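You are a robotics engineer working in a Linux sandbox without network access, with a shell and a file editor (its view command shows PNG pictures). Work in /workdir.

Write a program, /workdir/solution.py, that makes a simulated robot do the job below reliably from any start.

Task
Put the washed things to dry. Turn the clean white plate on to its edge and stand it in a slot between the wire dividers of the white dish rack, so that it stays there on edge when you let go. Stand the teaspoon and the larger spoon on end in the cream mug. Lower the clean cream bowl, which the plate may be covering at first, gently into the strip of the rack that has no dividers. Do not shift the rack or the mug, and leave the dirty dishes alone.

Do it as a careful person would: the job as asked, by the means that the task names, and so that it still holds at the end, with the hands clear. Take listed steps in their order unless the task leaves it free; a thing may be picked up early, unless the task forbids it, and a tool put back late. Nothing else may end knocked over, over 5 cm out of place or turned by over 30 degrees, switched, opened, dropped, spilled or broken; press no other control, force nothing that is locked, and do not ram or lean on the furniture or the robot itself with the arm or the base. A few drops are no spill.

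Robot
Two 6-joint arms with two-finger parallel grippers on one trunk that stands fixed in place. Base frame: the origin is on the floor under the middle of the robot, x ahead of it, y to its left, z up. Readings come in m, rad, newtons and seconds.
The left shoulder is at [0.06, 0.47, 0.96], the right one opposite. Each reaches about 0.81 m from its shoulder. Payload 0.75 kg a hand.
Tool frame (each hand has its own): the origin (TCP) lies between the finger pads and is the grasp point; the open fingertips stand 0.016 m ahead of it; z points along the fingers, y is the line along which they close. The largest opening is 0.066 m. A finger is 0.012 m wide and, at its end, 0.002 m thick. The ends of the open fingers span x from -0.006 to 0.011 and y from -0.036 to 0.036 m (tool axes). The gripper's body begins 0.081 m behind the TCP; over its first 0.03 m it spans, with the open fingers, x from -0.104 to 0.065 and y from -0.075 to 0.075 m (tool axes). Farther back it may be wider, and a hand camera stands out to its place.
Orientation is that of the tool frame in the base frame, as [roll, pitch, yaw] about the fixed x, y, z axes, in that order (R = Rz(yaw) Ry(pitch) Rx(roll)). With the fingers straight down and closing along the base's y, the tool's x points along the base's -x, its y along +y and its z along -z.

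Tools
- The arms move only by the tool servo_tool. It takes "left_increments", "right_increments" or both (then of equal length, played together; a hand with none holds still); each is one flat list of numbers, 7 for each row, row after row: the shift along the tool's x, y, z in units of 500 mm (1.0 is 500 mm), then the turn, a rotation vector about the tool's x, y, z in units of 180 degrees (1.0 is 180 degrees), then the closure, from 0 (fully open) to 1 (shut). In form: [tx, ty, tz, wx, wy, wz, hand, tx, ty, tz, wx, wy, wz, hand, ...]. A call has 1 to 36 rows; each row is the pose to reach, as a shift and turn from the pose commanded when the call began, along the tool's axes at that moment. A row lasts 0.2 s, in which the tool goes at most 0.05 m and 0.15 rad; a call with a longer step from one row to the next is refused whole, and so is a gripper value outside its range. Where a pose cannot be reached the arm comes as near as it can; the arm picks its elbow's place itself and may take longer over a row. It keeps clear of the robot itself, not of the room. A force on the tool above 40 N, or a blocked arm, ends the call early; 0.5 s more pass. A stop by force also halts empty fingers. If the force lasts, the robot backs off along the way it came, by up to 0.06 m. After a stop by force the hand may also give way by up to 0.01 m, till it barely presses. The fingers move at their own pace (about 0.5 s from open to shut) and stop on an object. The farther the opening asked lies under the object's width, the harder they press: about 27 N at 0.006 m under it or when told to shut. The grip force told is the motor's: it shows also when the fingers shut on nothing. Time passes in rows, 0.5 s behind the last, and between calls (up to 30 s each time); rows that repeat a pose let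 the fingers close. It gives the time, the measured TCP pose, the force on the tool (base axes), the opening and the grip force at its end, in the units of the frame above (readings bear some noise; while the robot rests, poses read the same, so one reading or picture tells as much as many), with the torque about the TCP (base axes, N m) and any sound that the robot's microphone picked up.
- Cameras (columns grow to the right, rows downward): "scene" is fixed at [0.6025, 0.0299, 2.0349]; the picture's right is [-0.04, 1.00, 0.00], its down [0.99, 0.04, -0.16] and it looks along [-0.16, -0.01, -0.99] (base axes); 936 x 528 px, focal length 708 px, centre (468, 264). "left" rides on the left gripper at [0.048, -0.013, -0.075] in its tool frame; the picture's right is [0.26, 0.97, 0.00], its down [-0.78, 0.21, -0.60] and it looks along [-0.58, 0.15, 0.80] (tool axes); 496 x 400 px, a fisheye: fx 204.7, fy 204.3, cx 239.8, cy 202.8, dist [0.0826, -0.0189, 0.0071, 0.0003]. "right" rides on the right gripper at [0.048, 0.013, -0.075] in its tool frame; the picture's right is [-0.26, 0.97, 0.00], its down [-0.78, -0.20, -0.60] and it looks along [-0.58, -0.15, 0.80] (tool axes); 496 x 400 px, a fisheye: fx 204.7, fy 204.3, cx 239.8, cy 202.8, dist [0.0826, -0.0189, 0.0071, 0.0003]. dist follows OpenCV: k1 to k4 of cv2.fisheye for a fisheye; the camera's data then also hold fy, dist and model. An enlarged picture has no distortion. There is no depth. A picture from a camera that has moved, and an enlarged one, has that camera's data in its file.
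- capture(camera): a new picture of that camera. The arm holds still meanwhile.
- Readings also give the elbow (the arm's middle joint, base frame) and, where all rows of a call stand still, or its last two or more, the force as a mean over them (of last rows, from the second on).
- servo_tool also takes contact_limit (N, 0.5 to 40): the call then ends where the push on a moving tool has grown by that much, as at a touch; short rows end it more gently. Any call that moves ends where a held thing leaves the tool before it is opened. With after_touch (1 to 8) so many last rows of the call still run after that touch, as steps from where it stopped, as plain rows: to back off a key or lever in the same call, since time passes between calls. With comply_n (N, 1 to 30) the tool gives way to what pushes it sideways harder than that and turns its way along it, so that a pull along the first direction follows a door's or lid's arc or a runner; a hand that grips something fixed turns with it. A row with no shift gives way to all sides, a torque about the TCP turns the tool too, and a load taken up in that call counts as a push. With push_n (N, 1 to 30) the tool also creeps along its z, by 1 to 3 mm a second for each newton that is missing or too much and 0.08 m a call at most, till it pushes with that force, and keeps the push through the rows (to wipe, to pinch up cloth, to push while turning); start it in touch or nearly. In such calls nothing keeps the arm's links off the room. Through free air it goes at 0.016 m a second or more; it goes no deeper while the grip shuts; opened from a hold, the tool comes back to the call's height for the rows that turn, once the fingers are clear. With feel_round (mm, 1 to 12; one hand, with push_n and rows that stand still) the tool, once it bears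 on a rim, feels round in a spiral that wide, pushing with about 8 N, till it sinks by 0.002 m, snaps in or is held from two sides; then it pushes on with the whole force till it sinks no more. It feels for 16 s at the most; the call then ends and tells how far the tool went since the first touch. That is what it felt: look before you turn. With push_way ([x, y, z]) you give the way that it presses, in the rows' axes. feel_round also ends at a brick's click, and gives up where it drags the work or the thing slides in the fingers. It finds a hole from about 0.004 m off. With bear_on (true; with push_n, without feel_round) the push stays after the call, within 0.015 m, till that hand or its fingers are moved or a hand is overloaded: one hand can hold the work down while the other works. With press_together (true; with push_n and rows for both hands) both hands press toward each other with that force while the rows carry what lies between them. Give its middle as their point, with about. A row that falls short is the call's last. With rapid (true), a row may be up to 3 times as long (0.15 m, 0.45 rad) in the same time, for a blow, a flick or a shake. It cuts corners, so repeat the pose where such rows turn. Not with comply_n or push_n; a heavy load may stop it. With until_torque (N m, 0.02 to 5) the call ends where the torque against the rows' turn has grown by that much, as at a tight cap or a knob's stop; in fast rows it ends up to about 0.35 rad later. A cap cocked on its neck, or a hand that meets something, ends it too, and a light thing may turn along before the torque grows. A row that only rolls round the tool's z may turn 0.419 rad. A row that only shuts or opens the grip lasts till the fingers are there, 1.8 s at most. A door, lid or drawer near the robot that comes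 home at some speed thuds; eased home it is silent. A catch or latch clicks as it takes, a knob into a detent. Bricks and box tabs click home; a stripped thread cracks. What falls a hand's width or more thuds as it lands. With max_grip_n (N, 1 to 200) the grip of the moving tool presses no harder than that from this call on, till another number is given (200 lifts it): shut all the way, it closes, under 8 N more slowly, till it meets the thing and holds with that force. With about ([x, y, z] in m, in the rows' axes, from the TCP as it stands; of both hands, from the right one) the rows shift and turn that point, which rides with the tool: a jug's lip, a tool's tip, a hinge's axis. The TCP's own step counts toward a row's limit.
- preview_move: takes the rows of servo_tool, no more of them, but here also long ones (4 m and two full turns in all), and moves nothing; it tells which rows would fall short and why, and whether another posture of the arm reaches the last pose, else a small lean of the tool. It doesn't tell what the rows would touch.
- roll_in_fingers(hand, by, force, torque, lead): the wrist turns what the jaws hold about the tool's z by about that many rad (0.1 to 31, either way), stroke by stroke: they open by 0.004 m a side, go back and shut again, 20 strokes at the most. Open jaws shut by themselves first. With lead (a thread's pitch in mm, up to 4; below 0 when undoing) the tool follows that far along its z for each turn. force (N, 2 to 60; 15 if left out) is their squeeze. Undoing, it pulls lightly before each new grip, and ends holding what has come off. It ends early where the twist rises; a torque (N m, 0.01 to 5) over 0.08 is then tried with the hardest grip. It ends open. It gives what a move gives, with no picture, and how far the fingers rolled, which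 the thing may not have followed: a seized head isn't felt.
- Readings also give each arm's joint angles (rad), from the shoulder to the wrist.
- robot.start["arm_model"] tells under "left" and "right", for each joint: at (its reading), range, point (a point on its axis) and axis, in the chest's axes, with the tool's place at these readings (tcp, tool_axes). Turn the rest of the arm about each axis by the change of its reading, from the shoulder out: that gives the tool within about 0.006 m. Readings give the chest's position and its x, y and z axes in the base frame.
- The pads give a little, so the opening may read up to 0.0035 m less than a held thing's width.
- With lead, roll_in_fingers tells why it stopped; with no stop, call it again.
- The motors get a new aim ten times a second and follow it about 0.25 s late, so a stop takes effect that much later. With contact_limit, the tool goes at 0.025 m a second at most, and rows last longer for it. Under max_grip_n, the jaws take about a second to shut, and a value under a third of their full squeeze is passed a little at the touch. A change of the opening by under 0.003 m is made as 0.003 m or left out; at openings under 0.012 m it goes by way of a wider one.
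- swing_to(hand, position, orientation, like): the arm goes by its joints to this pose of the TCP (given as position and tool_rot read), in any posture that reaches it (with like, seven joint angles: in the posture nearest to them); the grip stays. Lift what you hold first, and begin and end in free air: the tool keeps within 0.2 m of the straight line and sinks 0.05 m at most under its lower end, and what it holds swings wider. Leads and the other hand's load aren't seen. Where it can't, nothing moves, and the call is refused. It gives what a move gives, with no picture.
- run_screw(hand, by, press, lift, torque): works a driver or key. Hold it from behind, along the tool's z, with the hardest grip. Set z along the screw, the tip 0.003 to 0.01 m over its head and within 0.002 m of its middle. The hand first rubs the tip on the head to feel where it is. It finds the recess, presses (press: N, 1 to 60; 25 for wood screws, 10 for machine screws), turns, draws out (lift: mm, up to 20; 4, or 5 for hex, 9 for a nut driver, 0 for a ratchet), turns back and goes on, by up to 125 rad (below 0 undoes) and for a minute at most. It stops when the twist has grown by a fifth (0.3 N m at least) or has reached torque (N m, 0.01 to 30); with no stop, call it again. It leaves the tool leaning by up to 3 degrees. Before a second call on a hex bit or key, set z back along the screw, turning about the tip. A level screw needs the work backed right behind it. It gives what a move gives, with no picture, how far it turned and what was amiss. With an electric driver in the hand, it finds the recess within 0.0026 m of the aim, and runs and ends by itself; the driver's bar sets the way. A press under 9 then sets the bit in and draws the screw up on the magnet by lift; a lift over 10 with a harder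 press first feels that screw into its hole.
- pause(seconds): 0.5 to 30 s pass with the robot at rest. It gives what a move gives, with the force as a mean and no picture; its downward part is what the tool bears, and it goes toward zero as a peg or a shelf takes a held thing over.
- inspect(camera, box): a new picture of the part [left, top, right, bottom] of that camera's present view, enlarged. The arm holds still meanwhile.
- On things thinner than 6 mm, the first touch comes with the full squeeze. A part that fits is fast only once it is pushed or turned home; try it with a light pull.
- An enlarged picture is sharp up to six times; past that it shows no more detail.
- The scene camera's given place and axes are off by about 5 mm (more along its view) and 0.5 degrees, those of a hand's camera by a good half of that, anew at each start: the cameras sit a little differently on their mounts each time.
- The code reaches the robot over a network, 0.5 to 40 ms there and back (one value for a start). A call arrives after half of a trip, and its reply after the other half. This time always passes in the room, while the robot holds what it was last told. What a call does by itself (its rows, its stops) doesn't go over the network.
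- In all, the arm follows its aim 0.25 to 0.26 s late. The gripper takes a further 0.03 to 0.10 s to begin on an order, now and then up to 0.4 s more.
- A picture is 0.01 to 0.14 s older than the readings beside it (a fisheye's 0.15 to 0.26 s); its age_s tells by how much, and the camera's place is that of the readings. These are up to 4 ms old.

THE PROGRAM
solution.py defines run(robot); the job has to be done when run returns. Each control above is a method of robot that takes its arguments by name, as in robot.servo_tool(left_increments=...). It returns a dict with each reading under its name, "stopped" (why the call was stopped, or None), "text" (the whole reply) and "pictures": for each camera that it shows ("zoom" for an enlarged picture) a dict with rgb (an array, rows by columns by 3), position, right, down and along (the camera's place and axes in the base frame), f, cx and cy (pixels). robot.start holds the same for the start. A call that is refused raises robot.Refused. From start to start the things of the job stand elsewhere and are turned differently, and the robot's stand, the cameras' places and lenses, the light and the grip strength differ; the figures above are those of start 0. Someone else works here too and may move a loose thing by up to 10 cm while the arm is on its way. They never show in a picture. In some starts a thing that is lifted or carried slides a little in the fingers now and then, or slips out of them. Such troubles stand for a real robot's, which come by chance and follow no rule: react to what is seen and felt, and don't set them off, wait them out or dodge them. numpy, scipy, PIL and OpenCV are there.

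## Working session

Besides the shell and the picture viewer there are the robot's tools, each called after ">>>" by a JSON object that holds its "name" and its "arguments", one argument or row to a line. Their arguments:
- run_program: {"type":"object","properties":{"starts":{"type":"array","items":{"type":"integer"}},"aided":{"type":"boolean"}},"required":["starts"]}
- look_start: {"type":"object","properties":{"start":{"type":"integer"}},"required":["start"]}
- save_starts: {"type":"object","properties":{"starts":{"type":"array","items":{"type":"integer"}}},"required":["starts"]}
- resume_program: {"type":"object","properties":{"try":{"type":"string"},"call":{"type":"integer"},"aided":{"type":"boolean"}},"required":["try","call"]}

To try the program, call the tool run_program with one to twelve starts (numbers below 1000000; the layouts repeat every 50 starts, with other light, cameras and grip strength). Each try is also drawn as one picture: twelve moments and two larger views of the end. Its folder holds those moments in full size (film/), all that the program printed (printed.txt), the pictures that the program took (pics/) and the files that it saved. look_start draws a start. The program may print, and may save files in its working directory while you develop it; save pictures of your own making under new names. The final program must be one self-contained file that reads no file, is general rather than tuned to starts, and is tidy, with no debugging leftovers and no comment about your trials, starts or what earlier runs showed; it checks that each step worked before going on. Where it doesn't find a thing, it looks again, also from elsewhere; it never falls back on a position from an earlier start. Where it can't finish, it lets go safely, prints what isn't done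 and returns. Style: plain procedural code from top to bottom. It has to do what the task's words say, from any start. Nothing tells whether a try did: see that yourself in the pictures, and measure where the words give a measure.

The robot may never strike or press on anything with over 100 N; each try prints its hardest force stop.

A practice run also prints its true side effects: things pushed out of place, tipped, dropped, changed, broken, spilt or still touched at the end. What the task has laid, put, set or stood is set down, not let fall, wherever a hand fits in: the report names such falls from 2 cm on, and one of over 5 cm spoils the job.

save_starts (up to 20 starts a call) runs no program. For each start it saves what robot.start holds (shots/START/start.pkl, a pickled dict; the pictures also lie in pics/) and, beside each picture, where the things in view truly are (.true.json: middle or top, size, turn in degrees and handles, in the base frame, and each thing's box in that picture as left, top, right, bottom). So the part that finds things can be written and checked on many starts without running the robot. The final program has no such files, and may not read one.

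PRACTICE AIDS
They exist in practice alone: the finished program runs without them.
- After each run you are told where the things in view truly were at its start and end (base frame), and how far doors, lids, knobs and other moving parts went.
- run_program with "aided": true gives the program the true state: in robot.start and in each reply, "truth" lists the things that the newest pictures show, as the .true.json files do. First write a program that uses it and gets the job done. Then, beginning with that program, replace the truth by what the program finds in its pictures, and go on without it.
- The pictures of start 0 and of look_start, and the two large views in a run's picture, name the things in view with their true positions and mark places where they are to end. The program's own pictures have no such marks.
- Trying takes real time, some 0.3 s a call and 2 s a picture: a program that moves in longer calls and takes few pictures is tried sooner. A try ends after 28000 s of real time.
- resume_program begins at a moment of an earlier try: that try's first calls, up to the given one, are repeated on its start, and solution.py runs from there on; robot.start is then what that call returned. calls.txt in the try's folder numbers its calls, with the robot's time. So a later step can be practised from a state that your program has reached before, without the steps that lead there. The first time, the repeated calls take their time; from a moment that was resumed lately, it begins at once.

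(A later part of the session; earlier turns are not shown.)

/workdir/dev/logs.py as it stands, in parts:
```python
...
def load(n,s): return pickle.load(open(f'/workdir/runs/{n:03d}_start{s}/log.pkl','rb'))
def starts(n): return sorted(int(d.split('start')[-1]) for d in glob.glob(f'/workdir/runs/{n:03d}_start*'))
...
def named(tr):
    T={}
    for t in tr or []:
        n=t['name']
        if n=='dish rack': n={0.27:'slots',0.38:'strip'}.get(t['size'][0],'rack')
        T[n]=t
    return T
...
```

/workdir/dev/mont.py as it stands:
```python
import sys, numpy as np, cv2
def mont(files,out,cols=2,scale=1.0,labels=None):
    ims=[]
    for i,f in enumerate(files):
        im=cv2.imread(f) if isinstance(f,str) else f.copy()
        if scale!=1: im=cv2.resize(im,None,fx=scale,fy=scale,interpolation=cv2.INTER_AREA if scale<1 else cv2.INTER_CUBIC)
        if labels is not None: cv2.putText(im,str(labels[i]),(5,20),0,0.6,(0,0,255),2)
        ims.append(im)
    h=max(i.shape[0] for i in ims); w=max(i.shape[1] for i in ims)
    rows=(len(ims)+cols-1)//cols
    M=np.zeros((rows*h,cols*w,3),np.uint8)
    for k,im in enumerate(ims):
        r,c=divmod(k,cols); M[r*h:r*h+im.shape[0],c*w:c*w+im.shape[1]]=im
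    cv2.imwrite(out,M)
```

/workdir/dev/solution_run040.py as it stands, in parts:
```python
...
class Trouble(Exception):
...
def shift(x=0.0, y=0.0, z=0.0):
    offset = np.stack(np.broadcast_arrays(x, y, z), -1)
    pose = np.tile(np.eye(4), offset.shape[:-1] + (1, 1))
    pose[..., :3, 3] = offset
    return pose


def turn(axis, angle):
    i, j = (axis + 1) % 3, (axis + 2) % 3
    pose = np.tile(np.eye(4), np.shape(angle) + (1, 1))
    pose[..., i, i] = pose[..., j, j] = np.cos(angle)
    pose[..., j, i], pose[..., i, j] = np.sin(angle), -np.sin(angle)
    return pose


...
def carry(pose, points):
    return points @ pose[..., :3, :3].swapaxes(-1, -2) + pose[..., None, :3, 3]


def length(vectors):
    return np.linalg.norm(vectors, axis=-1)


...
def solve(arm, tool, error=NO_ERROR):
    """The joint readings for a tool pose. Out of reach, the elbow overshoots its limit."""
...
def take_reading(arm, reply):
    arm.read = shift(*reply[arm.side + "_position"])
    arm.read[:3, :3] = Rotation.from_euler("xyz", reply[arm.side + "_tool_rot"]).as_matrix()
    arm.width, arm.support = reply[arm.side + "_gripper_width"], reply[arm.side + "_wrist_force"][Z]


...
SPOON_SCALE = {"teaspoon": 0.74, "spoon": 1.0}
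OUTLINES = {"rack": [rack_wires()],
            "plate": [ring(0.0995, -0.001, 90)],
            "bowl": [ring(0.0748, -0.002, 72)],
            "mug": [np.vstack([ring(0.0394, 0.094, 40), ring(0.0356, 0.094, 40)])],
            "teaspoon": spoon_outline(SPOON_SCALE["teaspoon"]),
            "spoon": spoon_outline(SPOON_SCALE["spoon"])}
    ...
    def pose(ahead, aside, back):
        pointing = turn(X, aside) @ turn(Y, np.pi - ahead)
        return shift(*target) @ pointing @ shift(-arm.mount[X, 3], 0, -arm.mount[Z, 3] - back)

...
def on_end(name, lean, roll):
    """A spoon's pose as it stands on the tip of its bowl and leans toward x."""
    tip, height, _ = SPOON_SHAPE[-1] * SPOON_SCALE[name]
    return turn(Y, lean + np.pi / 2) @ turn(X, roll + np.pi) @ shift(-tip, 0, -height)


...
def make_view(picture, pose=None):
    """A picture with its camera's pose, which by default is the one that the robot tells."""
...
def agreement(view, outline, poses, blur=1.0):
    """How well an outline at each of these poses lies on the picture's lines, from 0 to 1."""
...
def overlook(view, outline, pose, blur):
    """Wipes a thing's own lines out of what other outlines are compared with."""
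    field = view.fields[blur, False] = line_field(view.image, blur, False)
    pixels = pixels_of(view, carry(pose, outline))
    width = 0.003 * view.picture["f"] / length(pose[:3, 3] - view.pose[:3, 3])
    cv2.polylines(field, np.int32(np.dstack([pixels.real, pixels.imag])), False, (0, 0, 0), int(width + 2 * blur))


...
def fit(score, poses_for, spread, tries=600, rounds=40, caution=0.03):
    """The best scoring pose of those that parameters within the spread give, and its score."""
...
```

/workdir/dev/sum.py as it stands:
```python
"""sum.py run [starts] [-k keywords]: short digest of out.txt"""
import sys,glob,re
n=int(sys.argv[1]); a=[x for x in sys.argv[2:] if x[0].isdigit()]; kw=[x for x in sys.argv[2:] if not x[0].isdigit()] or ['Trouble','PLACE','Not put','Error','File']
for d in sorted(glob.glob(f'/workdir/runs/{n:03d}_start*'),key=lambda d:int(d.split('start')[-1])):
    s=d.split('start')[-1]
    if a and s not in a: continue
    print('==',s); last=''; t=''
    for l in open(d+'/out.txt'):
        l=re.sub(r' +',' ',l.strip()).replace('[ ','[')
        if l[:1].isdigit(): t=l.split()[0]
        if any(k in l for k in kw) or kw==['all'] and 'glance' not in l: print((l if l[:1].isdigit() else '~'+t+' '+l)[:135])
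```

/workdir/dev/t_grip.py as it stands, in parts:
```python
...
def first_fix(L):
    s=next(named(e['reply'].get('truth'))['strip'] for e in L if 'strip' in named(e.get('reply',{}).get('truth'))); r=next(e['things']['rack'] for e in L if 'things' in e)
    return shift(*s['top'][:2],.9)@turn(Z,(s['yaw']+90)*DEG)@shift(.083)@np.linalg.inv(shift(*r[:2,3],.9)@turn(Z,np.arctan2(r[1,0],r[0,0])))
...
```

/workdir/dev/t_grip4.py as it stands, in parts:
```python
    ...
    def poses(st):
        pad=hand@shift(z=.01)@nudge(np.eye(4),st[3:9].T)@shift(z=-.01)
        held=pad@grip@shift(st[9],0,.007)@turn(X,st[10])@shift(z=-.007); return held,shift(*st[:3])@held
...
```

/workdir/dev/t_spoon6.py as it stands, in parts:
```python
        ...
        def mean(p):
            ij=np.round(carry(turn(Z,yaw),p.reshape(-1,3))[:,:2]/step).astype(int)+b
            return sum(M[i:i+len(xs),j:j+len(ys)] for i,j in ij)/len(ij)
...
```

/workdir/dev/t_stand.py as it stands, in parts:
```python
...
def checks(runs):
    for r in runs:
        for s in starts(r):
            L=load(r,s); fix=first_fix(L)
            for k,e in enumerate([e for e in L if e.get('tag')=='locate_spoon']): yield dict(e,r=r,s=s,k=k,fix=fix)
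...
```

```bash
cd /workdir; python3 dev/sum.py 041 95 all | cut -c1-150 | sed -n '14,110p'
```

```text
141 IN PLACE plate 0.30 err [1 28 2] true [0.445, 0.167, 1.02] 81
159 recognise mug 3 best 0.71 other 0.42 [0.483 -0.239 0.9 ] tilt 0 err [5 1 0]
159 recognise spoon 3 best 0.50 other 0.35 [0.312 -0.287 0.9 ] tilt 0 err [4 -2 0]
159 recognise teaspoon 3 best 0.65 other 0.45 [0.361 -0.398 0.9 ] tilt 0 err [1 -6 0]
159 choose 0.001 [-0.03 -0. 0.2 0. -0.99 0.17 1.91 0.01 0. 0. ]
163 sight teaspoon 0.55 True [0. 2. 0.] 1deg err [2 -3 0]
167 sight teaspoon 0.48 True [0. 2. 0.] 1deg err [2 -1 0]
189 short pick [0. -1. -3.] w 0.0218
202 sight mug 0.66 True [-4. -2. 0.] 0deg err [1 -1 0]
202 choose 0.001 [0.17 1.6 0.02 0. 0. ]
220 grip teaspoon 0.49 [2. -1. 6.] [-6. 10. 0.] hand [-0. 4. 5.] err [3 9 0]
220 choose 0.000 [0.17 2.13 0.65 0. 0. ]
258 short put [1. -1. 1.] w 0.0067
277 aslarge 0.09
277 NOT IN PLACE teaspoon 0.25 err [4 -8 12] true [0.471, -0.235, 0.968] 63
292 aslarge 0.10
292 NOT IN PLACE teaspoon 0.25 err [4 -8 12] true [0.471, -0.235, 0.968] 63
310 recognise mug 3 best 0.66 other 0.42 [0.482 -0.238 0.9 ] tilt 0 err [3 2 1]
310 recognise spoon 3 best 0.51 other 0.31 [0.314 -0.287 0.9 ] tilt 0 err [6 -1 0]
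310 recognise teaspoon 3 best 0.00 other 0.44 NONE
321 recognise mug 5 best 0.73 other 0.42 [0.478 -0.241 0.9 ] tilt 0 err [0 -1 1]
321 recognise spoon 5 best 0.52 other 0.31 [0.312 -0.286 0.9 ] tilt 0 err [4 -1 0]
321 recognise teaspoon 5 best 0.00 other 0.44 NONE
332 recognise mug 7 best 0.78 other 0.42 [0.478 -0.24 0.9 ] tilt 0 err [-1 0 0]
332 recognise spoon 7 best 0.52 other 0.44 [0.312 -0.286 0.9 ] tilt 0 err [4 -1 0]
332 recognise teaspoon 7 best 0.44 other 0.44 [0.622 -0.436 0.9 ] tilt 0 err [153 -210 -61]
332 choose 0.002 [-0.03 -0.01 0.26 -0. -0.58 0.18 1.96 0.01 0. 0. ]
336 sight teaspoon 0.41 True [7. 6. -0.] 2deg err [159 -204 -61]
340 sight teaspoon 0.35 True [-3. -2. -0.] 3deg err [157 -206 -61]
361 short pick [1. -1. -6.] w 0.0217
~361 Trouble: the fingers did not get a good hold of the teaspoon
383 recognise mug 3 best 0.69 other 0.36 [0.478 -0.239 0.9 ] tilt 0 err [-1 2 1]
383 recognise spoon 3 best 0.51 other 0.30 [0.312 -0.285 0.9 ] tilt 0 err [4 0 0]
383 recognise teaspoon 3 best 0.00 other 0.49 NONE
394 recognise mug 5 best 0.72 other 0.44 [0.477 -0.242 0.9 ] tilt 0 err [-2 -1 1]
394 recognise spoon 5 best 0.54 other 0.32 [0.31 -0.286 0.9 ] tilt 0 err [3 -1 0]
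394 recognise teaspoon 5 best 0.00 other 0.49 NONE
405 recognise mug 7 best 0.77 other 0.44 [0.478 -0.239 0.9 ] tilt 0 err [-1 1 1]
405 recognise spoon 7 best 0.54 other 0.45 [0.31 -0.286 0.9 ] tilt 0 err [3 -1 0]
405 recognise teaspoon 7 best 0.49 other 0.44 [0.617 -0.412 0.9 ] tilt 0 err [148 -185 -61]
405 choose 0.002 [-0.03 0.01 0.24 0. -1. 0.17 1.91 -0.04 0. 0. ]
409 sight teaspoon 0.39 True [0. -17. -0.] 1deg err [148 -202 -61]
409 choose 0.001 [-0.03 -0. 0.23 0. -0.05 0.19 1.64 -0.01 0. 0. ]
412 sight teaspoon 0.40 True [11. -2. 0.] 0deg err [159 -204 -61]
416 sight teaspoon 0.36 True [-2. -2. -0.] 3deg err [158 -206 -61]
438 short pick [0. 0. -7.] w 0.0219
~438 Trouble: the fingers did not get a good hold of the teaspoon
460 recognise mug 3 best 0.67 other 0.38 [0.482 -0.239 0.9 ] tilt 0 err [4 1 1]
460 recognise spoon 3 best 0.50 other 0.33 [0.311 -0.285 0.9 ] tilt 0 err [4 0 0]
460 recognise teaspoon 3 best 0.00 other 0.44 NONE
471 recognise mug 5 best 0.73 other 0.42 [0.477 -0.242 0.9 ] tilt 0 err [-1 -2 0]
471 recognise spoon 5 best 0.55 other 0.32 [0.311 -0.287 0.9 ] tilt 0 err [3 -2 0]
471 recognise teaspoon 5 best 0.00 other 0.44 NONE
482 recognise mug 7 best 0.78 other 0.44 [0.478 -0.241 0.9 ] tilt 0 err [-1 -1 1]
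482 recognise spoon 7 best 0.55 other 0.45 [0.311 -0.287 0.9 ] tilt 0 err [3 -2 0]
482 recognise teaspoon 7 best 0.40 other 0.45 [0.538 -0.51 0.9 ] tilt 0 err [70 -284 -61]
482 choose 0.002 [-0.03 -0. 0.09 0. -1. 0.19 2.07 0.1 0. 0. ]
486 sight teaspoon 0.31 True [-16. 6. 0.] 8deg err [53 -279 -61]
486 choose 0.001 [-0.03 0. 0.09 0. -1. 0.19 2.05 0.27 0. 0. ]
489 sight teaspoon 0.32 True [-1. -9. -0.] 4deg err [52 -288 -61]
493 sight teaspoon 0.38 True [-2. -8. 0.] 2deg err [50 -295 -61]
519 short pick [-0. 0. -8.] w 0.0222
533 sight mug 0.16 False [0. 0. 0.] 0deg err [-1 -1 1]
552 recognise mug 3 best 0.69 other 0.40 [0.483 -0.239 0.9 ] tilt 0 err [5 1 0]
552 recognise spoon 3 best 0.00 other 0.49 NONE
552 choose 0.001 [0.2 2.13 0.13 0. 0. ]
571 grip teaspoon 0.49 [-34. -6. 13.] [-29. 2. 8.] hand [-5. 5. -3.] err [-34 -8 90]
571 choose 0.005 [0.17 2.04 0.7 0. 0. ]
613 short put [-1. 0. 0.] w 0.0006
631 aslarge 0.12
631 NOT IN PLACE teaspoon 0.25 err [9 -7 12] true [0.473, -0.235, 0.968] 63
646 aslarge 0.10
646 NOT IN PLACE teaspoon 0.29 err [9 -7 12] true [0.473, -0.235, 0.968] 63
664 recognise mug 3 best 0.69 other 0.43 [0.481 -0.239 0.9 ] tilt 0 err [2 1 1]
664 recognise spoon 3 best 0.00 other 0.34 NONE
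664 recognise teaspoon 3 best 0.41 other 0.44 [0.297 -0.288 0.9 ] tilt 0 err [-175 -62 -61]
664 choose 0.024 [-0.03 -0.03 0.05 0.36 0.44 0.22 0.84 0.03 0.01 0. ]
664 choose 0.031 [-0.03 -0.04 0.05 0.37 0.76 0.13 -0.1 -0.9 ]
667 sight teaspoon 0.38 True [-15. -0. -0.] 4deg err [-190 -63 -61]
667 choose 0.036 [-0.04 0.03 0.09 -0.4 -0.9 0.18 0.95 -0.27 0. 0. ]
667 choose 0.035 [-0.03 0. -0.09 0.4 1. 0.12 -0.12 -1.75]
670 sight teaspoon 0.34 True [3. -1. 0.] 3deg err [-186 -64 -61]
674 sight teaspoon 0.33 True [8. 0. 0.] 3deg err [-179 -63 -61]
692 short pick [1. -1. -14.] w 0.0222
~692 Trouble: the hand was held up on its way to the teaspoon
712 recognise mug 3 best 0.67 other 0.40 [0.478 -0.242 0.9 ] tilt 0 err [-1 -2 1]
712 recognise spoon 3 best 0.00 other 0.35 NONE
712 recognise teaspoon 3 best 0.39 other 0.45 [0.294 -0.287 0.9 ] tilt 0 err [-178 -61 -61]
712 choose 0.038 [-0.04 -0.06 -0.15 -0.4 -0.13 0.35 0.71 0.07 0. 0. ]
712 choose 0.035 [-0.03 -0.02 0.05 0.4 0.08 0.09 -0.17 0.25]
715 sight teaspoon 0.40 True [4. 0. 0.] 2deg err [-173 -61 -61]
719 sight teaspoon 0.40 True [-1. 0. 0.] 0deg err [-174 -61 -61]
739 short pick [-1. 1. -2.] w 0.0216
~739 Trouble: the fingers did not get a good hold of the teaspoon
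760 recognise mug 3 best 0.70 other 0.40 [0.48 -0.242 0.9 ] tilt 0 err [2 -1 1]
760 recognise spoon 3 best 0.00 other 0.42 NONE
760 recognise teaspoon 3 best 0.00 other 0.46 NONE
```

View /workdir/runs/041_start95/film.png

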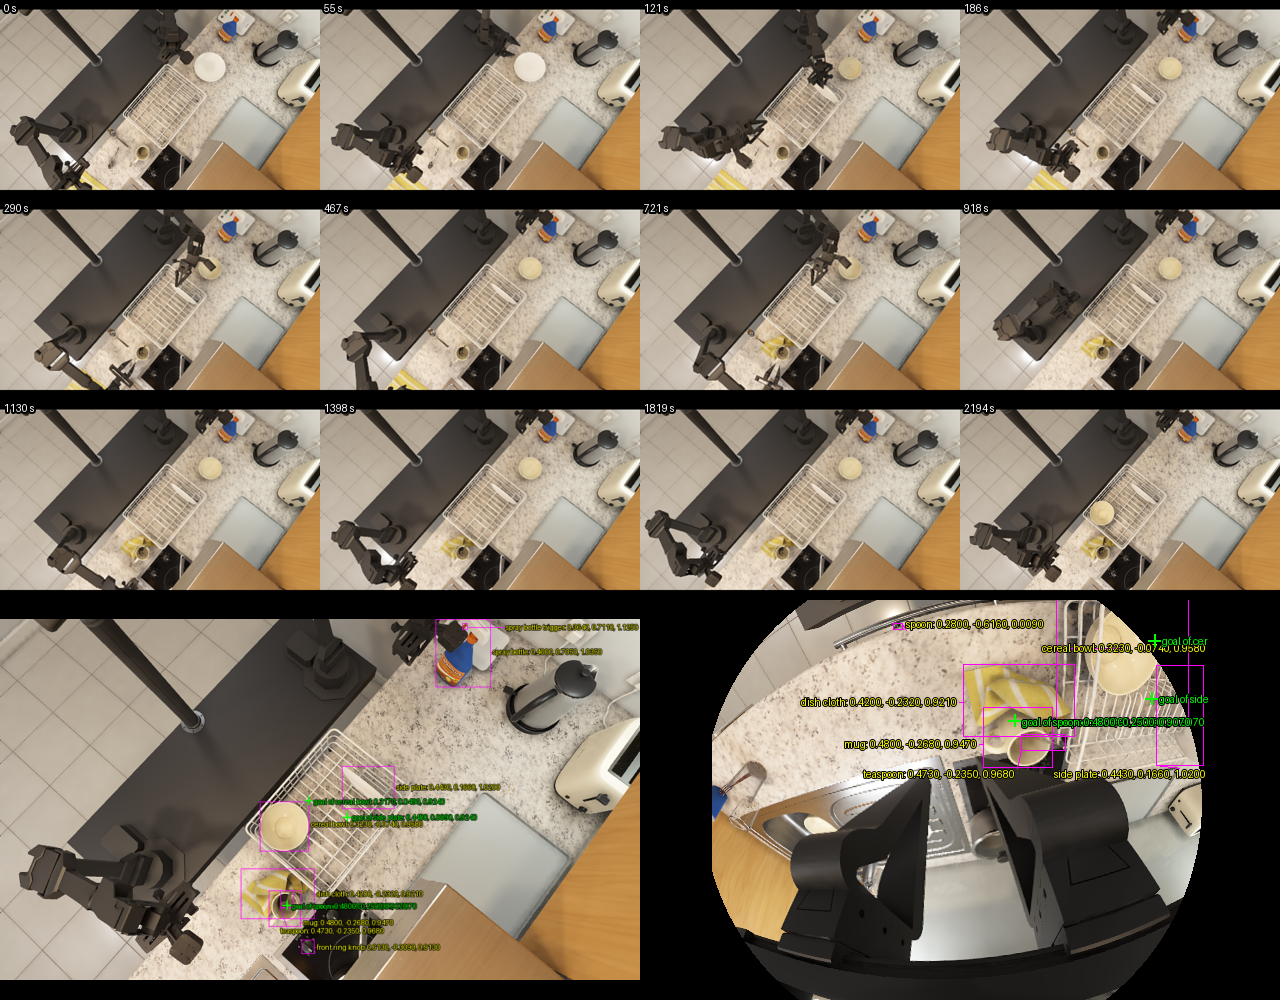

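```bash
cd /workdir; cat dev/t_stand.py; cat dev/inmug.py; cat dev/logs.py | head -40
```

```text
"""t_stand.py "[runs]" [r:s:k:name ...]: replays the spoon check"""
import sys; sys.path.insert(0,'/workdir/dev')
from t_grip import *
def checks(runs):
    for r in runs:
        for s in starts(r):
            L=load(r,s); fix=first_fix(L)
            for k,e in enumerate([e for e in L if e.get('tag')=='locate_spoon']): yield dict(e,r=r,s=s,k=k,fix=fix)
def run1(c,n):
    V=[make_view(*v) for v in c['views']]; return (*locate_spoon(V,n,c['mug']),V)
def one(c):
    n=c['thing']; P,v,_=run1(c,n); t=c['true']; e=((c['fix']@P@shift(z=.008))[:3,3]-t['centre'])*1e3
    o='%d:%3d:%d %s %.2f %s'%(c['r'],c['s'],c['k'],n[:3],v,e.round().astype(int))
    if n=='teaspoon': o+=' as large %.2f'%run1(c,'spoon')[1]
    return o
if __name__=='__main__':
    C=list(checks(eval(sys.argv[1])))
    if len(sys.argv)>2:
        ims=[]
        for a in sys.argv[2:]:
            *key,n=a.split(':'); c=next(c for c in C if [c['r'],c['s'],c['k']]==list(map(int,key))); P,v,V=run1(c,n); print(a,'%.2f'%v)
            for w in V: k=480/max(w.image.shape[:2]); ims.append(draw(w,OUTLINES[n][:1],P,draw(w,OUTLINES['mug'],c['mug'],k=k,col=(0,255,0)),k))
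        mont(ims,'/workdir/view/a.png',3,.8)
    else:
        from multiprocessing import Pool
        for r in Pool(2).map(one,C): print(r,end=' || ' if 'tea' in r else '\n')
"""inmug.py runs: final spoon places relative to the mug"""
import sys,re,glob,pickle; sys.path.insert(0,'/workdir/dev')
import numpy as np, logs
rows=[]
for r in map(int,sys.argv[1:]):
  for s in logs.starts(r):
    L=logs.load(r,s); T={}; before=None; rel=None
    for e in L:
        T.update(logs.named(e.get('reply',{}).get('truth')))
        if 'held' in e and e['held'][0]=='spoon' and all(k in T for k in('mug','spoon','teaspoon')):
            if T['spoon']['centre'][2]>1.11: before=np.array(T['teaspoon']['centre'])
            rel=np.array(T['spoon']['centre']); ry=T['spoon']['yaw']
    if before is None or T['spoon']['centre'][2]<.96 or T['teaspoon']['centre'][2]<.95: continue
    m=T['mug']; c=np.array(m['centre'])[:2]-.018*np.array([np.cos(np.radians(m['yaw'])),np.sin(np.radians(m['yaw']))])
    f=lambda p:complex(*(np.array(p)[:2]-c))*1000
    a,b,b0=f(T['spoon']['centre']),f(T['teaspoon']['centre']),f(before)
    rows.append((abs(np.angle(f(rel)/b0,deg=True)),abs(a),T['spoon']['centre'][2],abs(b),T['teaspoon']['centre'][2],s))
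for i,r in enumerate(sorted(rows)): print('%3.0f° spo %2.0f %.3f tea %2.0f %.3f %3d'%r,end=' | ' if i%3<2 else '\n')
import pickle,glob,numpy as np,cv2,sys
sys.path.insert(0,'/workdir/dev'); sys.path.insert(0,'/workdir')
from mont import mont
np.set_printoptions(suppress=True,linewidth=200,precision=4)
def load(n,s): return pickle.load(open(f'/workdir/runs/{n:03d}_start{s}/log.pkl','rb'))
def starts(n): return sorted(int(d.split('start')[-1]) for d in glob.glob(f'/workdir/runs/{n:03d}_start*'))
def pictures(L):
    out=[]; tag={}
    for i,e in enumerate(L):
        if e['name']=='note': tag=e
        elif e['name'] in('capture','inspect'): out.append(dict(i=i,tag=tag.get('tag'),note=tag,cam=e['kw']['camera'],zoom=e['name']=='inspect',pic=next(iter(e['reply']['pictures'].values())),truth=named(e['reply'].get('truth'))))
    return out
def named(tr):
    T={}
    for t in tr or []:
        n=t['name']
        if n=='dish rack': n={0.27:'slots',0.38:'strip'}.get(t['size'][0],'rack')
        T[n]=t
    return T
def alltruth(L):
    T={}
    for e in L[::-1]:
        if 'reply' in e: T.update(named(e['reply'].get('truth')))
    return T
```

```bash
cd /workdir; OMP_NUM_THREADS=1 python3 dev/t_stand.py "[41]" 41:45:0:teaspoon 41:95:0:teaspoon
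```

```text
41:45:0:teaspoon 0.31
41:95:0:teaspoon 0.27
```

View /workdir/view/a.png

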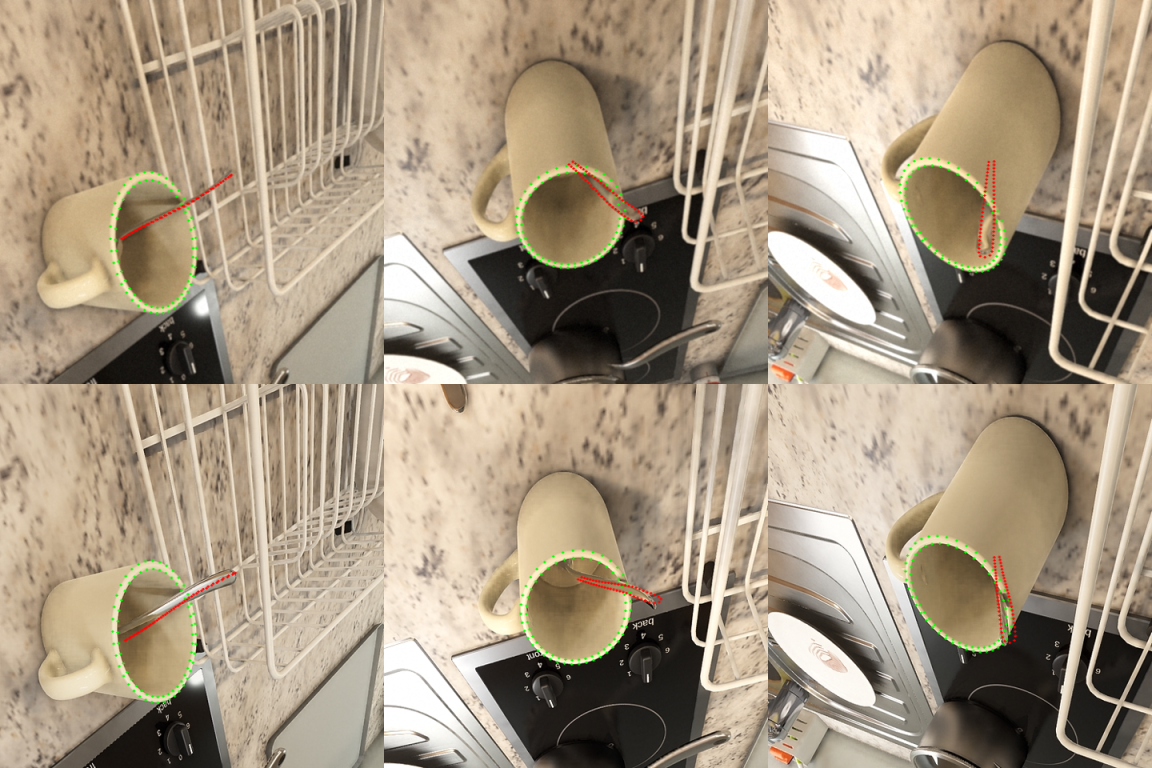

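```bash
cd /workdir; cat dev/t_grip.py | head -20; cat > dev/mk_checks.py <<'E'
"""collects the logged spoon checks into /tmp/checks.pkl"""
import sys; sys.path.insert(0,'/workdir/dev')
from t_grip import *
import os
out=[]
for r in range(25,60):
    for s in starts(r):
        if not os.path.exists(f'/workdir/runs/{r:03d}_start{s}/log.pkl'): continue
        try: L=load(r,s); fix=first_fix(L)
        except Exception as e: print(r,s,e); continue
        T={}; k=0
        for e in L:
            T.update(named(e.get('reply',{}).get('truth')))
            if e.get('tag')=='locate_spoon' and len(e['views'])==3:
                out.append(dict(e,r=r,s=s,k=k,fix=fix,T={n:T.get(n) for n in('mug','spoon','teaspoon')})); k+=1
pickle.dump(out,open('/tmp/checks.pkl','wb')); print(len(out))
E
OMP_NUM_THREADS=1 python3 dev/mk_checks.py; ls -la /tmp/checks.pkl; free -g | head -2
```

```text
"""t_grip.py run start k : draws the k-th grip fit (green: before, red: fitted)"""
import sys; sys.path.insert(0,'/workdir/dev')
from t_hand import *
OFF={'plate':shift(z=-.01),'bowl':shift(z=-.034),'spoon':shift(z=.009),'teaspoon':shift(z=.007)}
def first_fix(L):
    s=next(named(e['reply'].get('truth'))['strip'] for e in L if 'strip' in named(e.get('reply',{}).get('truth'))); r=next(e['things']['rack'] for e in L if 'things' in e)
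    return shift(*s['top'][:2],.9)@turn(Z,(s['yaw']+90)*DEG)@shift(.083)@np.linalg.inv(shift(*r[:2,3],.9)@turn(Z,np.arctan2(r[1,0],r[0,0])))
def cases(runs,names=None):
  for r in runs:
    for s in starts(r):
        try: L=load(r,s)
        except Exception: continue
        fix=L[-1].get('fix'); k=0
        if r>=25: fix=first_fix(L)
        for i,e in enumerate(L):
            if e.get('tag')=='fit_grip':
                k+=1
                if names and e['thing'] not in names: continue
                yield dict(e,r=r,s=s,k=k-1,i=i,fix=fix)
def build_views(c):
157
-rw-r--r-- 1 agent agent 348034622 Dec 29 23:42 /tmp/checks.pkl
               total        used        free      shared  buff/cache   available
Mem:               3           0           0           0           2           3
```

```bash
cd /workdir; cat > dev/t_stand2.py <<'E'
"""variants of the in-mug check: true and false scores"""
import sys; sys.path.insert(0,'/workdir/dev')
from t_grip import *
C=pickle.load(open('/tmp/checks.pkl','rb'))
def azimuths(c):
    m=(c['fix']@c['mug']); out={}
    for n in('spoon','teaspoon'):
        t=c['T'][n]
        if t and t['centre'][2]>.95 and length(np.array(t['centre'][:2])-m[:2,3])<.06:
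            yaw=np.radians(t['yaw']); p=np.array(t['centre'])[:2]-(.014 if n=='teaspoon' else .006)*np.array([np.cos(yaw),np.sin(yaw)])
            q=(np.linalg.inv(m)@np.r_[p,1,1]); out[n]=np.arctan2(q[1],q[0])
    return out
def variant(views,name,mug,avoid=(),blur=1.5,rise=.008,play=0,skew=.6,share=.5):
    handle=OUTLINES[name][0]; along=handle[:,0,X]/SPOON_SCALE[name]
    parts=[handle[along<-.06],handle[(along>=-.06)&(along<-.015)]]
    for view in views: overlook(view,OUTLINES['mug'][0],mug,blur)
    def leaning(step):
        spin,sk,lean,roll,up=step
        return mug@turn(Z,spin)@shift(.031,0,.095)@turn(Z,sk)@shift(-.083*np.tan(.5+lean),0,up-.081)@on_end(name,.5+lean,roll)
    def score(poses):
        if play:
            scores=[]
            for view in views:
                sh=[shift(*(view.pose[:3,:2]@d)) for d in play*np.array([(0,0),(1,0),(-1,0),(0,1),(0,-1)])]
                each=np.array([[agreement(view,part,s@poses,blur) for part in parts] for s in sh])
                scores+=list(np.take_along_axis(each,each.sum(1).argmax(0)[None,None],0)[0])
        else: scores=[agreement(view,part,poses,blur) for view in views for part in parts]
        v=np.sort(scores,0)[:int(6*share)].mean(0)
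        top=carry(np.linalg.inv(mug)@poses.reshape(-1,4,4),np.array([[-.05*SPOON_SCALE[name],0,0]]))[:,0]
        for a in avoid: v=v-(np.cos(np.arctan2(top[:,1],top[:,0])-a)>.3)
        return v
    return fit(score,leaning,[4,skew,.25,2.5,rise],40000 if not play else 20000,100)
def one(a):
    i,kw=a; c=C[i]; n=c['thing']; az=azimuths(c); V=[make_view(*v) for v in c['views']]
    P,v=variant(V,n,c['mug'],**kw); e=length((c['fix']@P@shift(z=.008))[:3,3]-c['true']['centre'])*1e3 if c['true'] else -1
    neg=variant(V,'teaspoon',c['mug'],list(az.values()),**kw)[1] if n=='teaspoon' else -1
    big=variant(V,'spoon',c['mug'],**kw)[1] if n=='teaspoon' and 'spoon' not in az else -1
    return '%d:%d:%d'%(c['r'],c['s'],c['k']),n,n in az,v,e,neg,big
def report(kw,idx):
    from multiprocessing import Pool
    t=time.time(); R=Pool(2).map(one,[(i,kw) for i in idx]); print(kw,'%.0fs'%(time.time()-t))
    for n in('teaspoon','spoon'):
        p=sorted((r[3],r[0],r[4]) for r in R if r[1]==n and r[2]); print(' ',n,len(p),'median %.2f'%p[len(p)//2][0],' '.join('%s=%.2f(%d)'%(b,a,e) for a,b,e in p[:8]))
    print('  absent',' '.join('%s=%.2f'%(r[0],r[3]) for r in R if not r[2]))
    for j,l in((5,'empty'),(6,'large')): p=np.sort([r[j] for r in R if r[j]>-1]); print('  ',l,'median %.2f'%np.median(p),p[-6:].round(2))
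    return R
if __name__=='__main__':
    for kw in sys.argv[2:]: report(eval('dict(%s)'%kw),eval(sys.argv[1]))
E
OMP_NUM_THREADS=1 timeout 570 python3 dev/t_stand2.py "range(157)" "" "blur=2.5"
```

```text
{} 74s
  teaspoon 79 median 0.43 41:45:0=0.24(5) 41:95:1=0.24(10) 41:95:2=0.25(13) 41:95:0=0.27(7) 41:45:1=0.27(6) 32:75:0=0.29(5) 41:95:3=0.29(11) 34:104:0=0.31(5)
  spoon 75 median 0.56 39:136:1=0.26(16) 30:35:1=0.28(6) 31:33:3=0.32(4) 31:33:2=0.33(6) 25:23:1=0.36(12) 28:28:1=0.36(9) 28:28:2=0.38(9) 39:138:1=0.38(6)
  absent 25:15:1=0.23 28:29:0=0.13 33:68:0=0.07
   empty median 0.12 [0.2  0.2  0.2  0.21 0.21 0.24]
   large median 0.16 [0.25 0.25 0.27 0.28 0.29 0.32]
{'blur': 2.5} 78s
  teaspoon 79 median 0.36 41:95:1=0.16(11) 41:45:0=0.18(10) 41:95:2=0.19(15) 32:75:0=0.19(8) 41:95:0=0.20(13) 41:95:3=0.20(14) 41:45:1=0.22(5) 34:104:0=0.22(3)
  spoon 75 median 0.52 31:33:3=0.18(5) 31:33:1=0.19(6) 39:136:1=0.20(9) 31:33:2=0.24(5) 28:28:1=0.31(8) 30:35:1=0.31(11) 28:28:2=0.31(4) 39:138:1=0.32(5)
  absent 25:15:1=0.25 28:29:0=0.15 33:68:0=0.09
   empty median 0.11 [0.17 0.17 0.18 0.18 0.19 0.2 ]
   large median 0.17 [0.25 0.27 0.27 0.27 0.28 0.29]
```

```bash
cd /workdir; OMP_NUM_THREADS=1 timeout 575 python3 dev/t_stand2.py "range(157)" "blur=1.0" "play=.002" "rise=.014,skew=.9"
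```

```text
{'blur': 1.0} 73s
  teaspoon 79 median 0.46 41:45:0=0.22(8) 41:95:1=0.28(4) 34:104:0=0.28(5) 41:95:0=0.28(9) 41:45:1=0.29(2) 41:95:2=0.30(15) 41:95:3=0.32(7) 32:75:0=0.32(8)
  spoon 75 median 0.58 31:33:3=0.29(2) 39:136:1=0.30(10) 30:35:1=0.30(13) 31:33:2=0.32(6) 31:33:1=0.33(9) 25:23:1=0.36(12) 28:28:1=0.38(8) 37:106:0=0.39(4)
  absent 25:15:1=0.19 28:29:0=0.15 33:68:0=0.08
   empty median 0.11 [0.2  0.2  0.21 0.21 0.21 0.21]
   large median 0.16 [0.25 0.25 0.26 0.27 0.27 0.29]
{'play': 0.002} 180s
  teaspoon 79 median 0.47 41:95:2=0.30(7) 41:95:0=0.31(10) 32:75:0=0.32(9) 41:95:3=0.32(13) 41:45:0=0.33(3) 41:95:1=0.34(2) 41:45:1=0.34(5) 30:35:0=0.37(0)
  spoon 75 median 0.60 39:136:1=0.36(1) 31:33:1=0.38(5) 31:33:2=0.40(3) 25:23:1=0.40(10) 39:138:1=0.41(3) 31:33:3=0.42(0) 28:28:2=0.43(11) 30:38:1=0.44(3)
  absent 25:15:1=0.25 28:29:0=0.14 33:68:0=0.11
   empty median 0.16 [0.23 0.24 0.24 0.25 0.26 0.28]
   large median 0.21 [0.29 0.29 0.31 0.32 0.34 0.36]
{'rise': 0.014, 'skew': 0.9} 76s
  teaspoon 79 median 0.42 41:95:2=0.27(15) 41:95:0=0.28(13) 41:95:1=0.30(10) 31:33:0=0.31(0) 41:45:1=0.31(5) 34:104:0=0.31(10) 32:75:0=0.31(14) 41:45:0=0.31(3)
  spoon 75 median 0.56 39:136:1=0.22(2) 30:35:1=0.28(7) 31:33:2=0.29(6) 31:33:1=0.34(7) 31:33:3=0.36(3) 28:28:1=0.38(13) 28:28:2=0.38(15) 39:138:1=0.39(7)
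  absent 25:15:1=0.24 28:29:0=0.15 33:68:0=0.11
   empty median 0.13 [0.21 0.22 0.23 0.24 0.24 0.26]
   large median 0.17 [0.25 0.27 0.28 0.29 0.3  0.31]
```

```bash
cd /workdir
python3 - <<'E'
import sys; sys.path.insert(0,'/workdir/dev')
import cv2; from mont import mont
P='/workdir/runs/040_start45/pics/'
names=['418_left','459_zoom','476_left','509_zoom','510_zoom','511_zoom','535_zoom','536_zoom','537_zoom','621_zoom','622_zoom','623_zoom']
ims=[]
for n in names:
    im=cv2.imread(P+n+'.png'); k=400/max(im.shape[:2]); im=cv2.resize(im,None,fx=k,fy=k,interpolation=cv2.INTER_AREA); cv2.putText(im,n,(5,18),0,.6,(0,0,255),2); ims.append(im)
mont(ims,'/workdir/view/a.png',3,.9)
E
```

```text
(no output)
```

View /workdir/view/a.png

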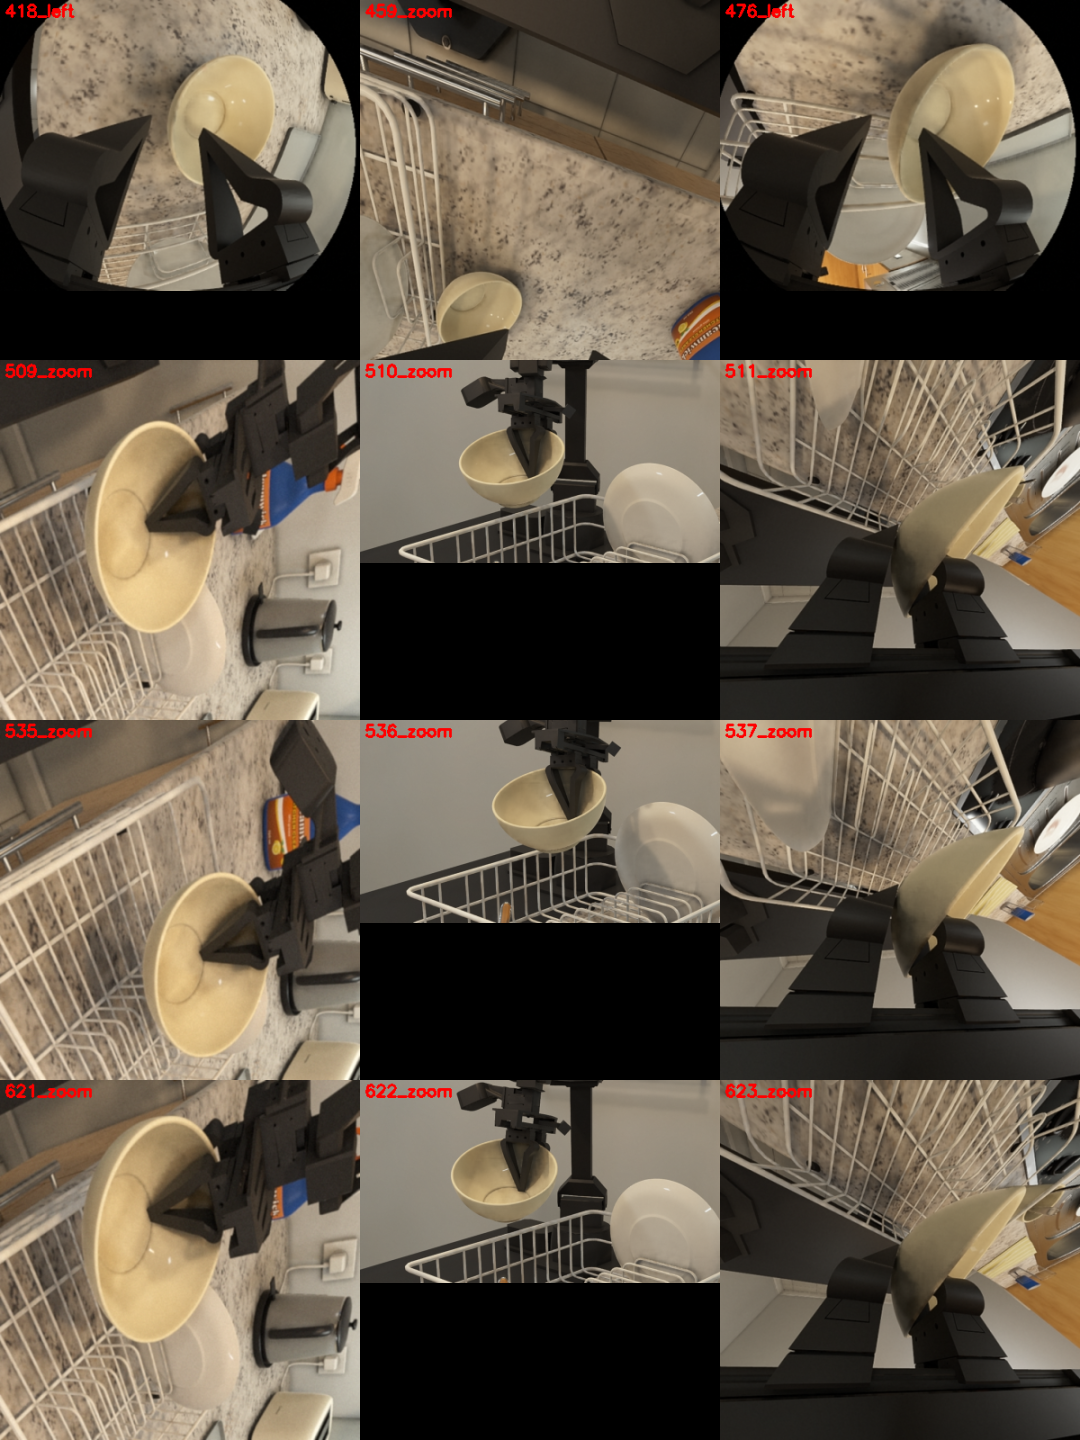

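```bash
cd /workdir; python3 - <<'E'
import sys,json; sys.path.insert(0,'/workdir/dev')
from t_hand import *
P='/workdir/runs/040_start45/pics/'
def cam(n):
    d=json.load(open(P+n+'.json')); T=shift(*d['position']); T[:3,:3]=Rotation.from_matrix(np.array([d['right'],d['down'],d['along']]).T).as_matrix(); return T
T0=shift(0.3004,0.4707,1.1582); L=load(41,45); arm=SimpleNamespace(side='left',shoulder=np.array([.06,.47,.96])); take_reading(arm,L[0]['reply'])
m=np.linalg.inv(arm.read)@cam('000_left')
for n in ['410_left','415_left','418_left','450_left','470_left','473_left','476_left','505_left']:
    T=cam(n)@np.linalg.inv(m); print(n,T[:3,3].round(3),'z',T[:3,2].round(2),'J',solve(arm,T).round(2))
print([j['range'] for j in L[0]['reply']['arm_model']['left']['joints']] if 'joints' in L[0]['reply']['arm_model']['left'] else L[0]['reply']['arm_model']['left'])
E
sed -n '375,412p' runs/040_start45/calls.txt | awk '{printf "%s:%s%s ",$1,$2,substr($4,1,1)}'
```

```text
410_left [0.385 0.404 1.244] z [ 0.27  0.02 -0.96] J [-0.25 -0.09  1.05  0.1   1.92 -0.18]
415_left [0.37  0.4   1.054] z [ 0.32  0.3  -0.9 ] J [-0.49 -0.26  1.94  0.44  1.33  1.08]
418_left [0.381 0.422 0.999] z [ 0.36  0.28 -0.89] J [-0.39 -0.25  2.12  0.47  1.07  1.08]
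450_left [0.458 0.353 1.207] z [ 0.29 -0.43 -0.86] J [-0.09  0.02  1.13 -0.41  1.62 -0.22]
470_left [0.382 0.342 1.043] z [ 0.29 -0.35 -0.89] J [-0.22 -0.29  2.   -0.33  1.06  1.22]
473_left [0.38  0.34  1.022] z [ 0.31 -0.44 -0.84] J [-0.16 -0.29  2.11 -0.49  0.97  1.45]
476_left [0.4   0.309 0.976] z [ 0.33 -0.45 -0.83] J [-0.25 -0.16  2.16 -0.55  0.74  1.49]
505_left [0.312 0.061 1.101] z [ 0.22 -0.24 -0.95] J [-1.05  0.21  1.2   0.07  1.41  1.89]
{'at': [0.85277, 0.03787, 0.0, 0.9903, 0.00227, 2.12232, 0.85172], 'range': [[-3.05433, 3.05433], [-1.81514, 1.22173], [0.0, 0.0], [0.03491, 3.10669], [-3.05433, 3.05433], [-1.8326, 2.19911], [-3.05433, 3.05433]], 'point': [[0.06, 0.47, -0.048], [0.06, 0.47, 0.0], [0.06, 0.47, 0.0], [0.1066, 0.4166, 0.2975], [0.2193, 0.2876, 0.4008], [0.2757, 0.2231, 0.4524], [0.2749, 0.2237, 0.3477]], 'axis': [[0.0, 0.0, -1.0], [0.7531, 0.6579, 0.0], [0.0, 0.0, 0.0], [0.7531, 0.6579, 0.0], [-0.5634, 0.6449, -0.5163], [0.7538, 0.6571, -0.0019], [0.0072, -0.0055, 1.0]], 'slides': [False, False, False, False, False, False, False], 'tcp': [0.2743, 0.2242, 0.2527], 'tool_axes': [[-1.0, 0.0013, 0.0065], [0.0014, 1.0, 0.0055], [-0.0065, 0.0055, -1.0]]}
375:543.5c 376:545.4s 377:546.8s 378:546.8c 379:547.5s 380:548.3s 381:549.0s 382:549.7s 383:550.4s 384:551.1s 385:551.9s 386:552.6s 387:553.3s 388:554.1s 389:554.8s 390:556.1s 391:556.8s 392:557.5s 393:558.3s 394:559.0s 395:559.7s 396:560.4s 397:561.2s 398:561.9s 399:563.0s 400:574.6s 401:575.9s 402:576.9s 403:581.1s 404:583.5s 405:584.5s 406:584.5i 407:589.3i 408:592.8s 409:592.8c 410:597.2s 411:597.2c 412:597.6i 
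```

```bash
cd /workdir; cat runs/03[2-9]_*/out.txt runs/041_*/out.txt runs/040_*/printed.txt 2>/dev/null | grep -a Trouble | sed -E 's/in row [0-9]+//; s/; the commanded.*//' | sort | uniq -c | sort -rn | cut -c1-140; grep -l "no clear route" runs/03[2-9]_*/out.txt; sed -n '48,64p' runs/040_start45/calls.txt | awk '{printf "%s:%s%s ",$1,$2,substr($4,1,1)}'
```

```text
     22 Trouble: the fingers did not get a good hold of the teaspoon
     21 Trouble: the left arm has no room where it is to go
     18 Trouble: the rack is not to be seen
     17 Trouble: the fingers did not get a good hold of the spoon
     16 Trouble: the teaspoon is not to be seen
     15 Trouble: the right arm stopped  (right hand): the held thing left the tool
     14 Trouble: the spoon is not to be seen
     14 Trouble: the spoon has been moved
      8 Trouble: there is no room to take the bowl
      8 Trouble: the teaspoon has been moved
      8 Trouble: the plate is not where it was
      7 Trouble: the left arm found no clear route
      6 Trouble: the bowl has been moved
      5 Trouble: the left arm stopped  (left hand): the held thing left the tool
      3 Trouble: the teaspoon is not where it was
      2 Trouble: the spoon is not where it was
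      2 Trouble: the hand was held up on its way to the teaspoon
      2 Trouble: the bowl did not go right down
      1 Trouble: the teaspoon did not go right down
      1 Trouble: the spoon did not go right down
      1 Trouble: the left arm stopped  (left hand): the force on the tool passed its limit at 40 N (the readings are from after the stop)
      1 Trouble: the hand was held up on its way to the spoon
      1 Trouble: the bowl is not to be seen
runs/032_start61/out.txt
48:70.7s 49:71.8s 50:84.9s 51:98.2s 52:121.0s 53:132.6s 54:136.7s 55:141.2s 56:145.3s 57:149.4s 58:153.5s 59:157.7s 60:158.6s 61:162.8s 62:162.8c 63:163.2c 64:163.6i 
```

```bash
cd /workdir; cat > solution.py <<'E'
def run(robot):
    for t in robot.start.get("truth", []):
        if "bowl" in t["name"] or "rack" in t["name"]:
            print(t)
    print({k: v for k, v in robot.start.items() if k.startswith("left_") and "joint" not in k})
    raise SystemExit("probe only")
E
```

```text
(no output)
```

>>> {"name": "resume_program", "arguments": {
  "try": "040_start45",
  "call": 433,
  "aided": true
}}

```text
start 45: the program crashed; ended at 644 s after 0 calls; force stops 0; side effects: cereal bowl was dropped, not set down; cereal bowl was let fall 14 cm into its place; picture: runs/042_start45/film.png
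truly, at the start (base frame, m): side plate middle [0.46, 0.43, 0.972], turned -90.0 degrees; dish rack top [0.448, 0.09, 0.924], turned -90.0 degrees; teaspoon middle [0.361, -0.402, 0.907], turned -72.0 degrees; drying mug top [0.48, -0.25, 0.907], turned -90.0 degrees; spoon middle [0.309, -0.295, 0.909], turned -180.0 degrees; cereal bowl middle [0.46, 0.43, 0.934], turned -90.0 degrees; dish rack top [0.317, 0.05, 0.924], turned -90.0 degrees; dish rack middle [0.4, 0.05, 0.963], turned -90.0 degrees; dish cloth middle [0.39, -0.697, 0.904], its own corners [[0.253, -0.58, 0.903], [0.267, -0.831, 0.904], [0.526, -0.817, 0.905], [0.509, -0.561, 0.903]], 100% lying open; mug middle [0.48, -0.268, 0.947], turned -90.0 degrees; front ring knob middle [0.613, -0.309, 0.913], turned to 0.0 degrees (shut 0.0, open 270.0)
truly, at the end (base frame, m): side plate middle [0.445, 0.163, 1.021], turned -7.0 degrees; dish rack top [0.448, 0.086, 0.924], turned -90.0 degrees; teaspoon middle [0.481, -0.225, 0.973], turned -109.0 degrees; drying mug top [0.48, -0.25, 0.907], turned -90.0 degrees; spoon middle [0.46, -0.23, 0.984], turned -63.0 degrees; cereal bowl middle [0.467, 0.305, 0.948], turned -137.0 degrees; dish rack top [0.317, 0.047, 0.924], turned -90.0 degrees; dish rack middle [0.4, 0.046, 0.963], turned -90.0 degrees; mug middle [0.48, -0.268, 0.947], turned -90.0 degrees; second drawer middle [0.487, 0.197, 0.629], slid to 0.0 (shut 0.0, open 0.475); spray bottle middle [0.4, 0.705, 1.035], turned -10.0 degrees; spray bottle trigger middle [0.364, 0.711, 1.125], turned to -0.0 degrees (shut 0.0, open 20.0); front ring knob middle [0.613, -0.309, 0.913], turned to 0.0 degrees (shut 0.0, open 270.0)
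truly, parts that move: front ring knob turns from 0 (shut) to 270 (open) degrees: 0 at the start, 0 to 0 on the way, 0 at the end; spray bottle trigger turns from 0 (shut) to 20 (open) degrees: -0 at the start, -0 to -0 on the way, -0 at the end; back ring knob turns from 0 (shut) to 270 (open) degrees: 0 at the start, 0 to 0 on the way, 0 at the end; kitchen scale tare button slides from 0 (shut) to 2 (open) mm: -0 at the start, -0 to -0 on the way, -0 at the end; top drawer slides from 0 (shut) to 475 (open) mm: 0 at the start, 0 to 0 on the way, 0 at the end; kettle switch turns from 0 (shut) to 14 (open) degrees: 0 at the start, 0 to 0 on the way, 0 at the end; second drawer slides from 0 (shut) to 475 (open) mm: 0 at the start, 0 to 0 on the way, 0 at the end
{'name': 'dish rack', 'top': [0.448, 0.086, 0.924], 'size': [0.27, 0.096], 'yaw': -90.0}
{'name': 'cereal bowl', 'centre': [0.467, 0.305, 0.948], 'size': [0.15, 0.148, 0.068], 'yaw': -137.0, 'tilt': 42, 'foot_top_z': [0.855, 1.041]}
{'name': 'dish rack', 'centre': [0.4, 0.046, 0.963], 'size': [0.42, 0.32, 0.125], 'yaw': -90.0, 'tilt': 0, 'foot_top_z': [0.9, 1.025]}
{'left_position': [0.4009, 0.3091, 0.9757], 'left_tool_rot': [2.847, 0.525, 1.655], 'left_wrist_force': [2.7, 1.9, 7.8], 'left_wrist_torque': [0.11, 0.31, -0.26], 'left_gripper_width': 0.036, 'left_finger_force': 0.2, 'left_elbow': [0.0699, 0.4671, 1.2661]}
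probe only
```

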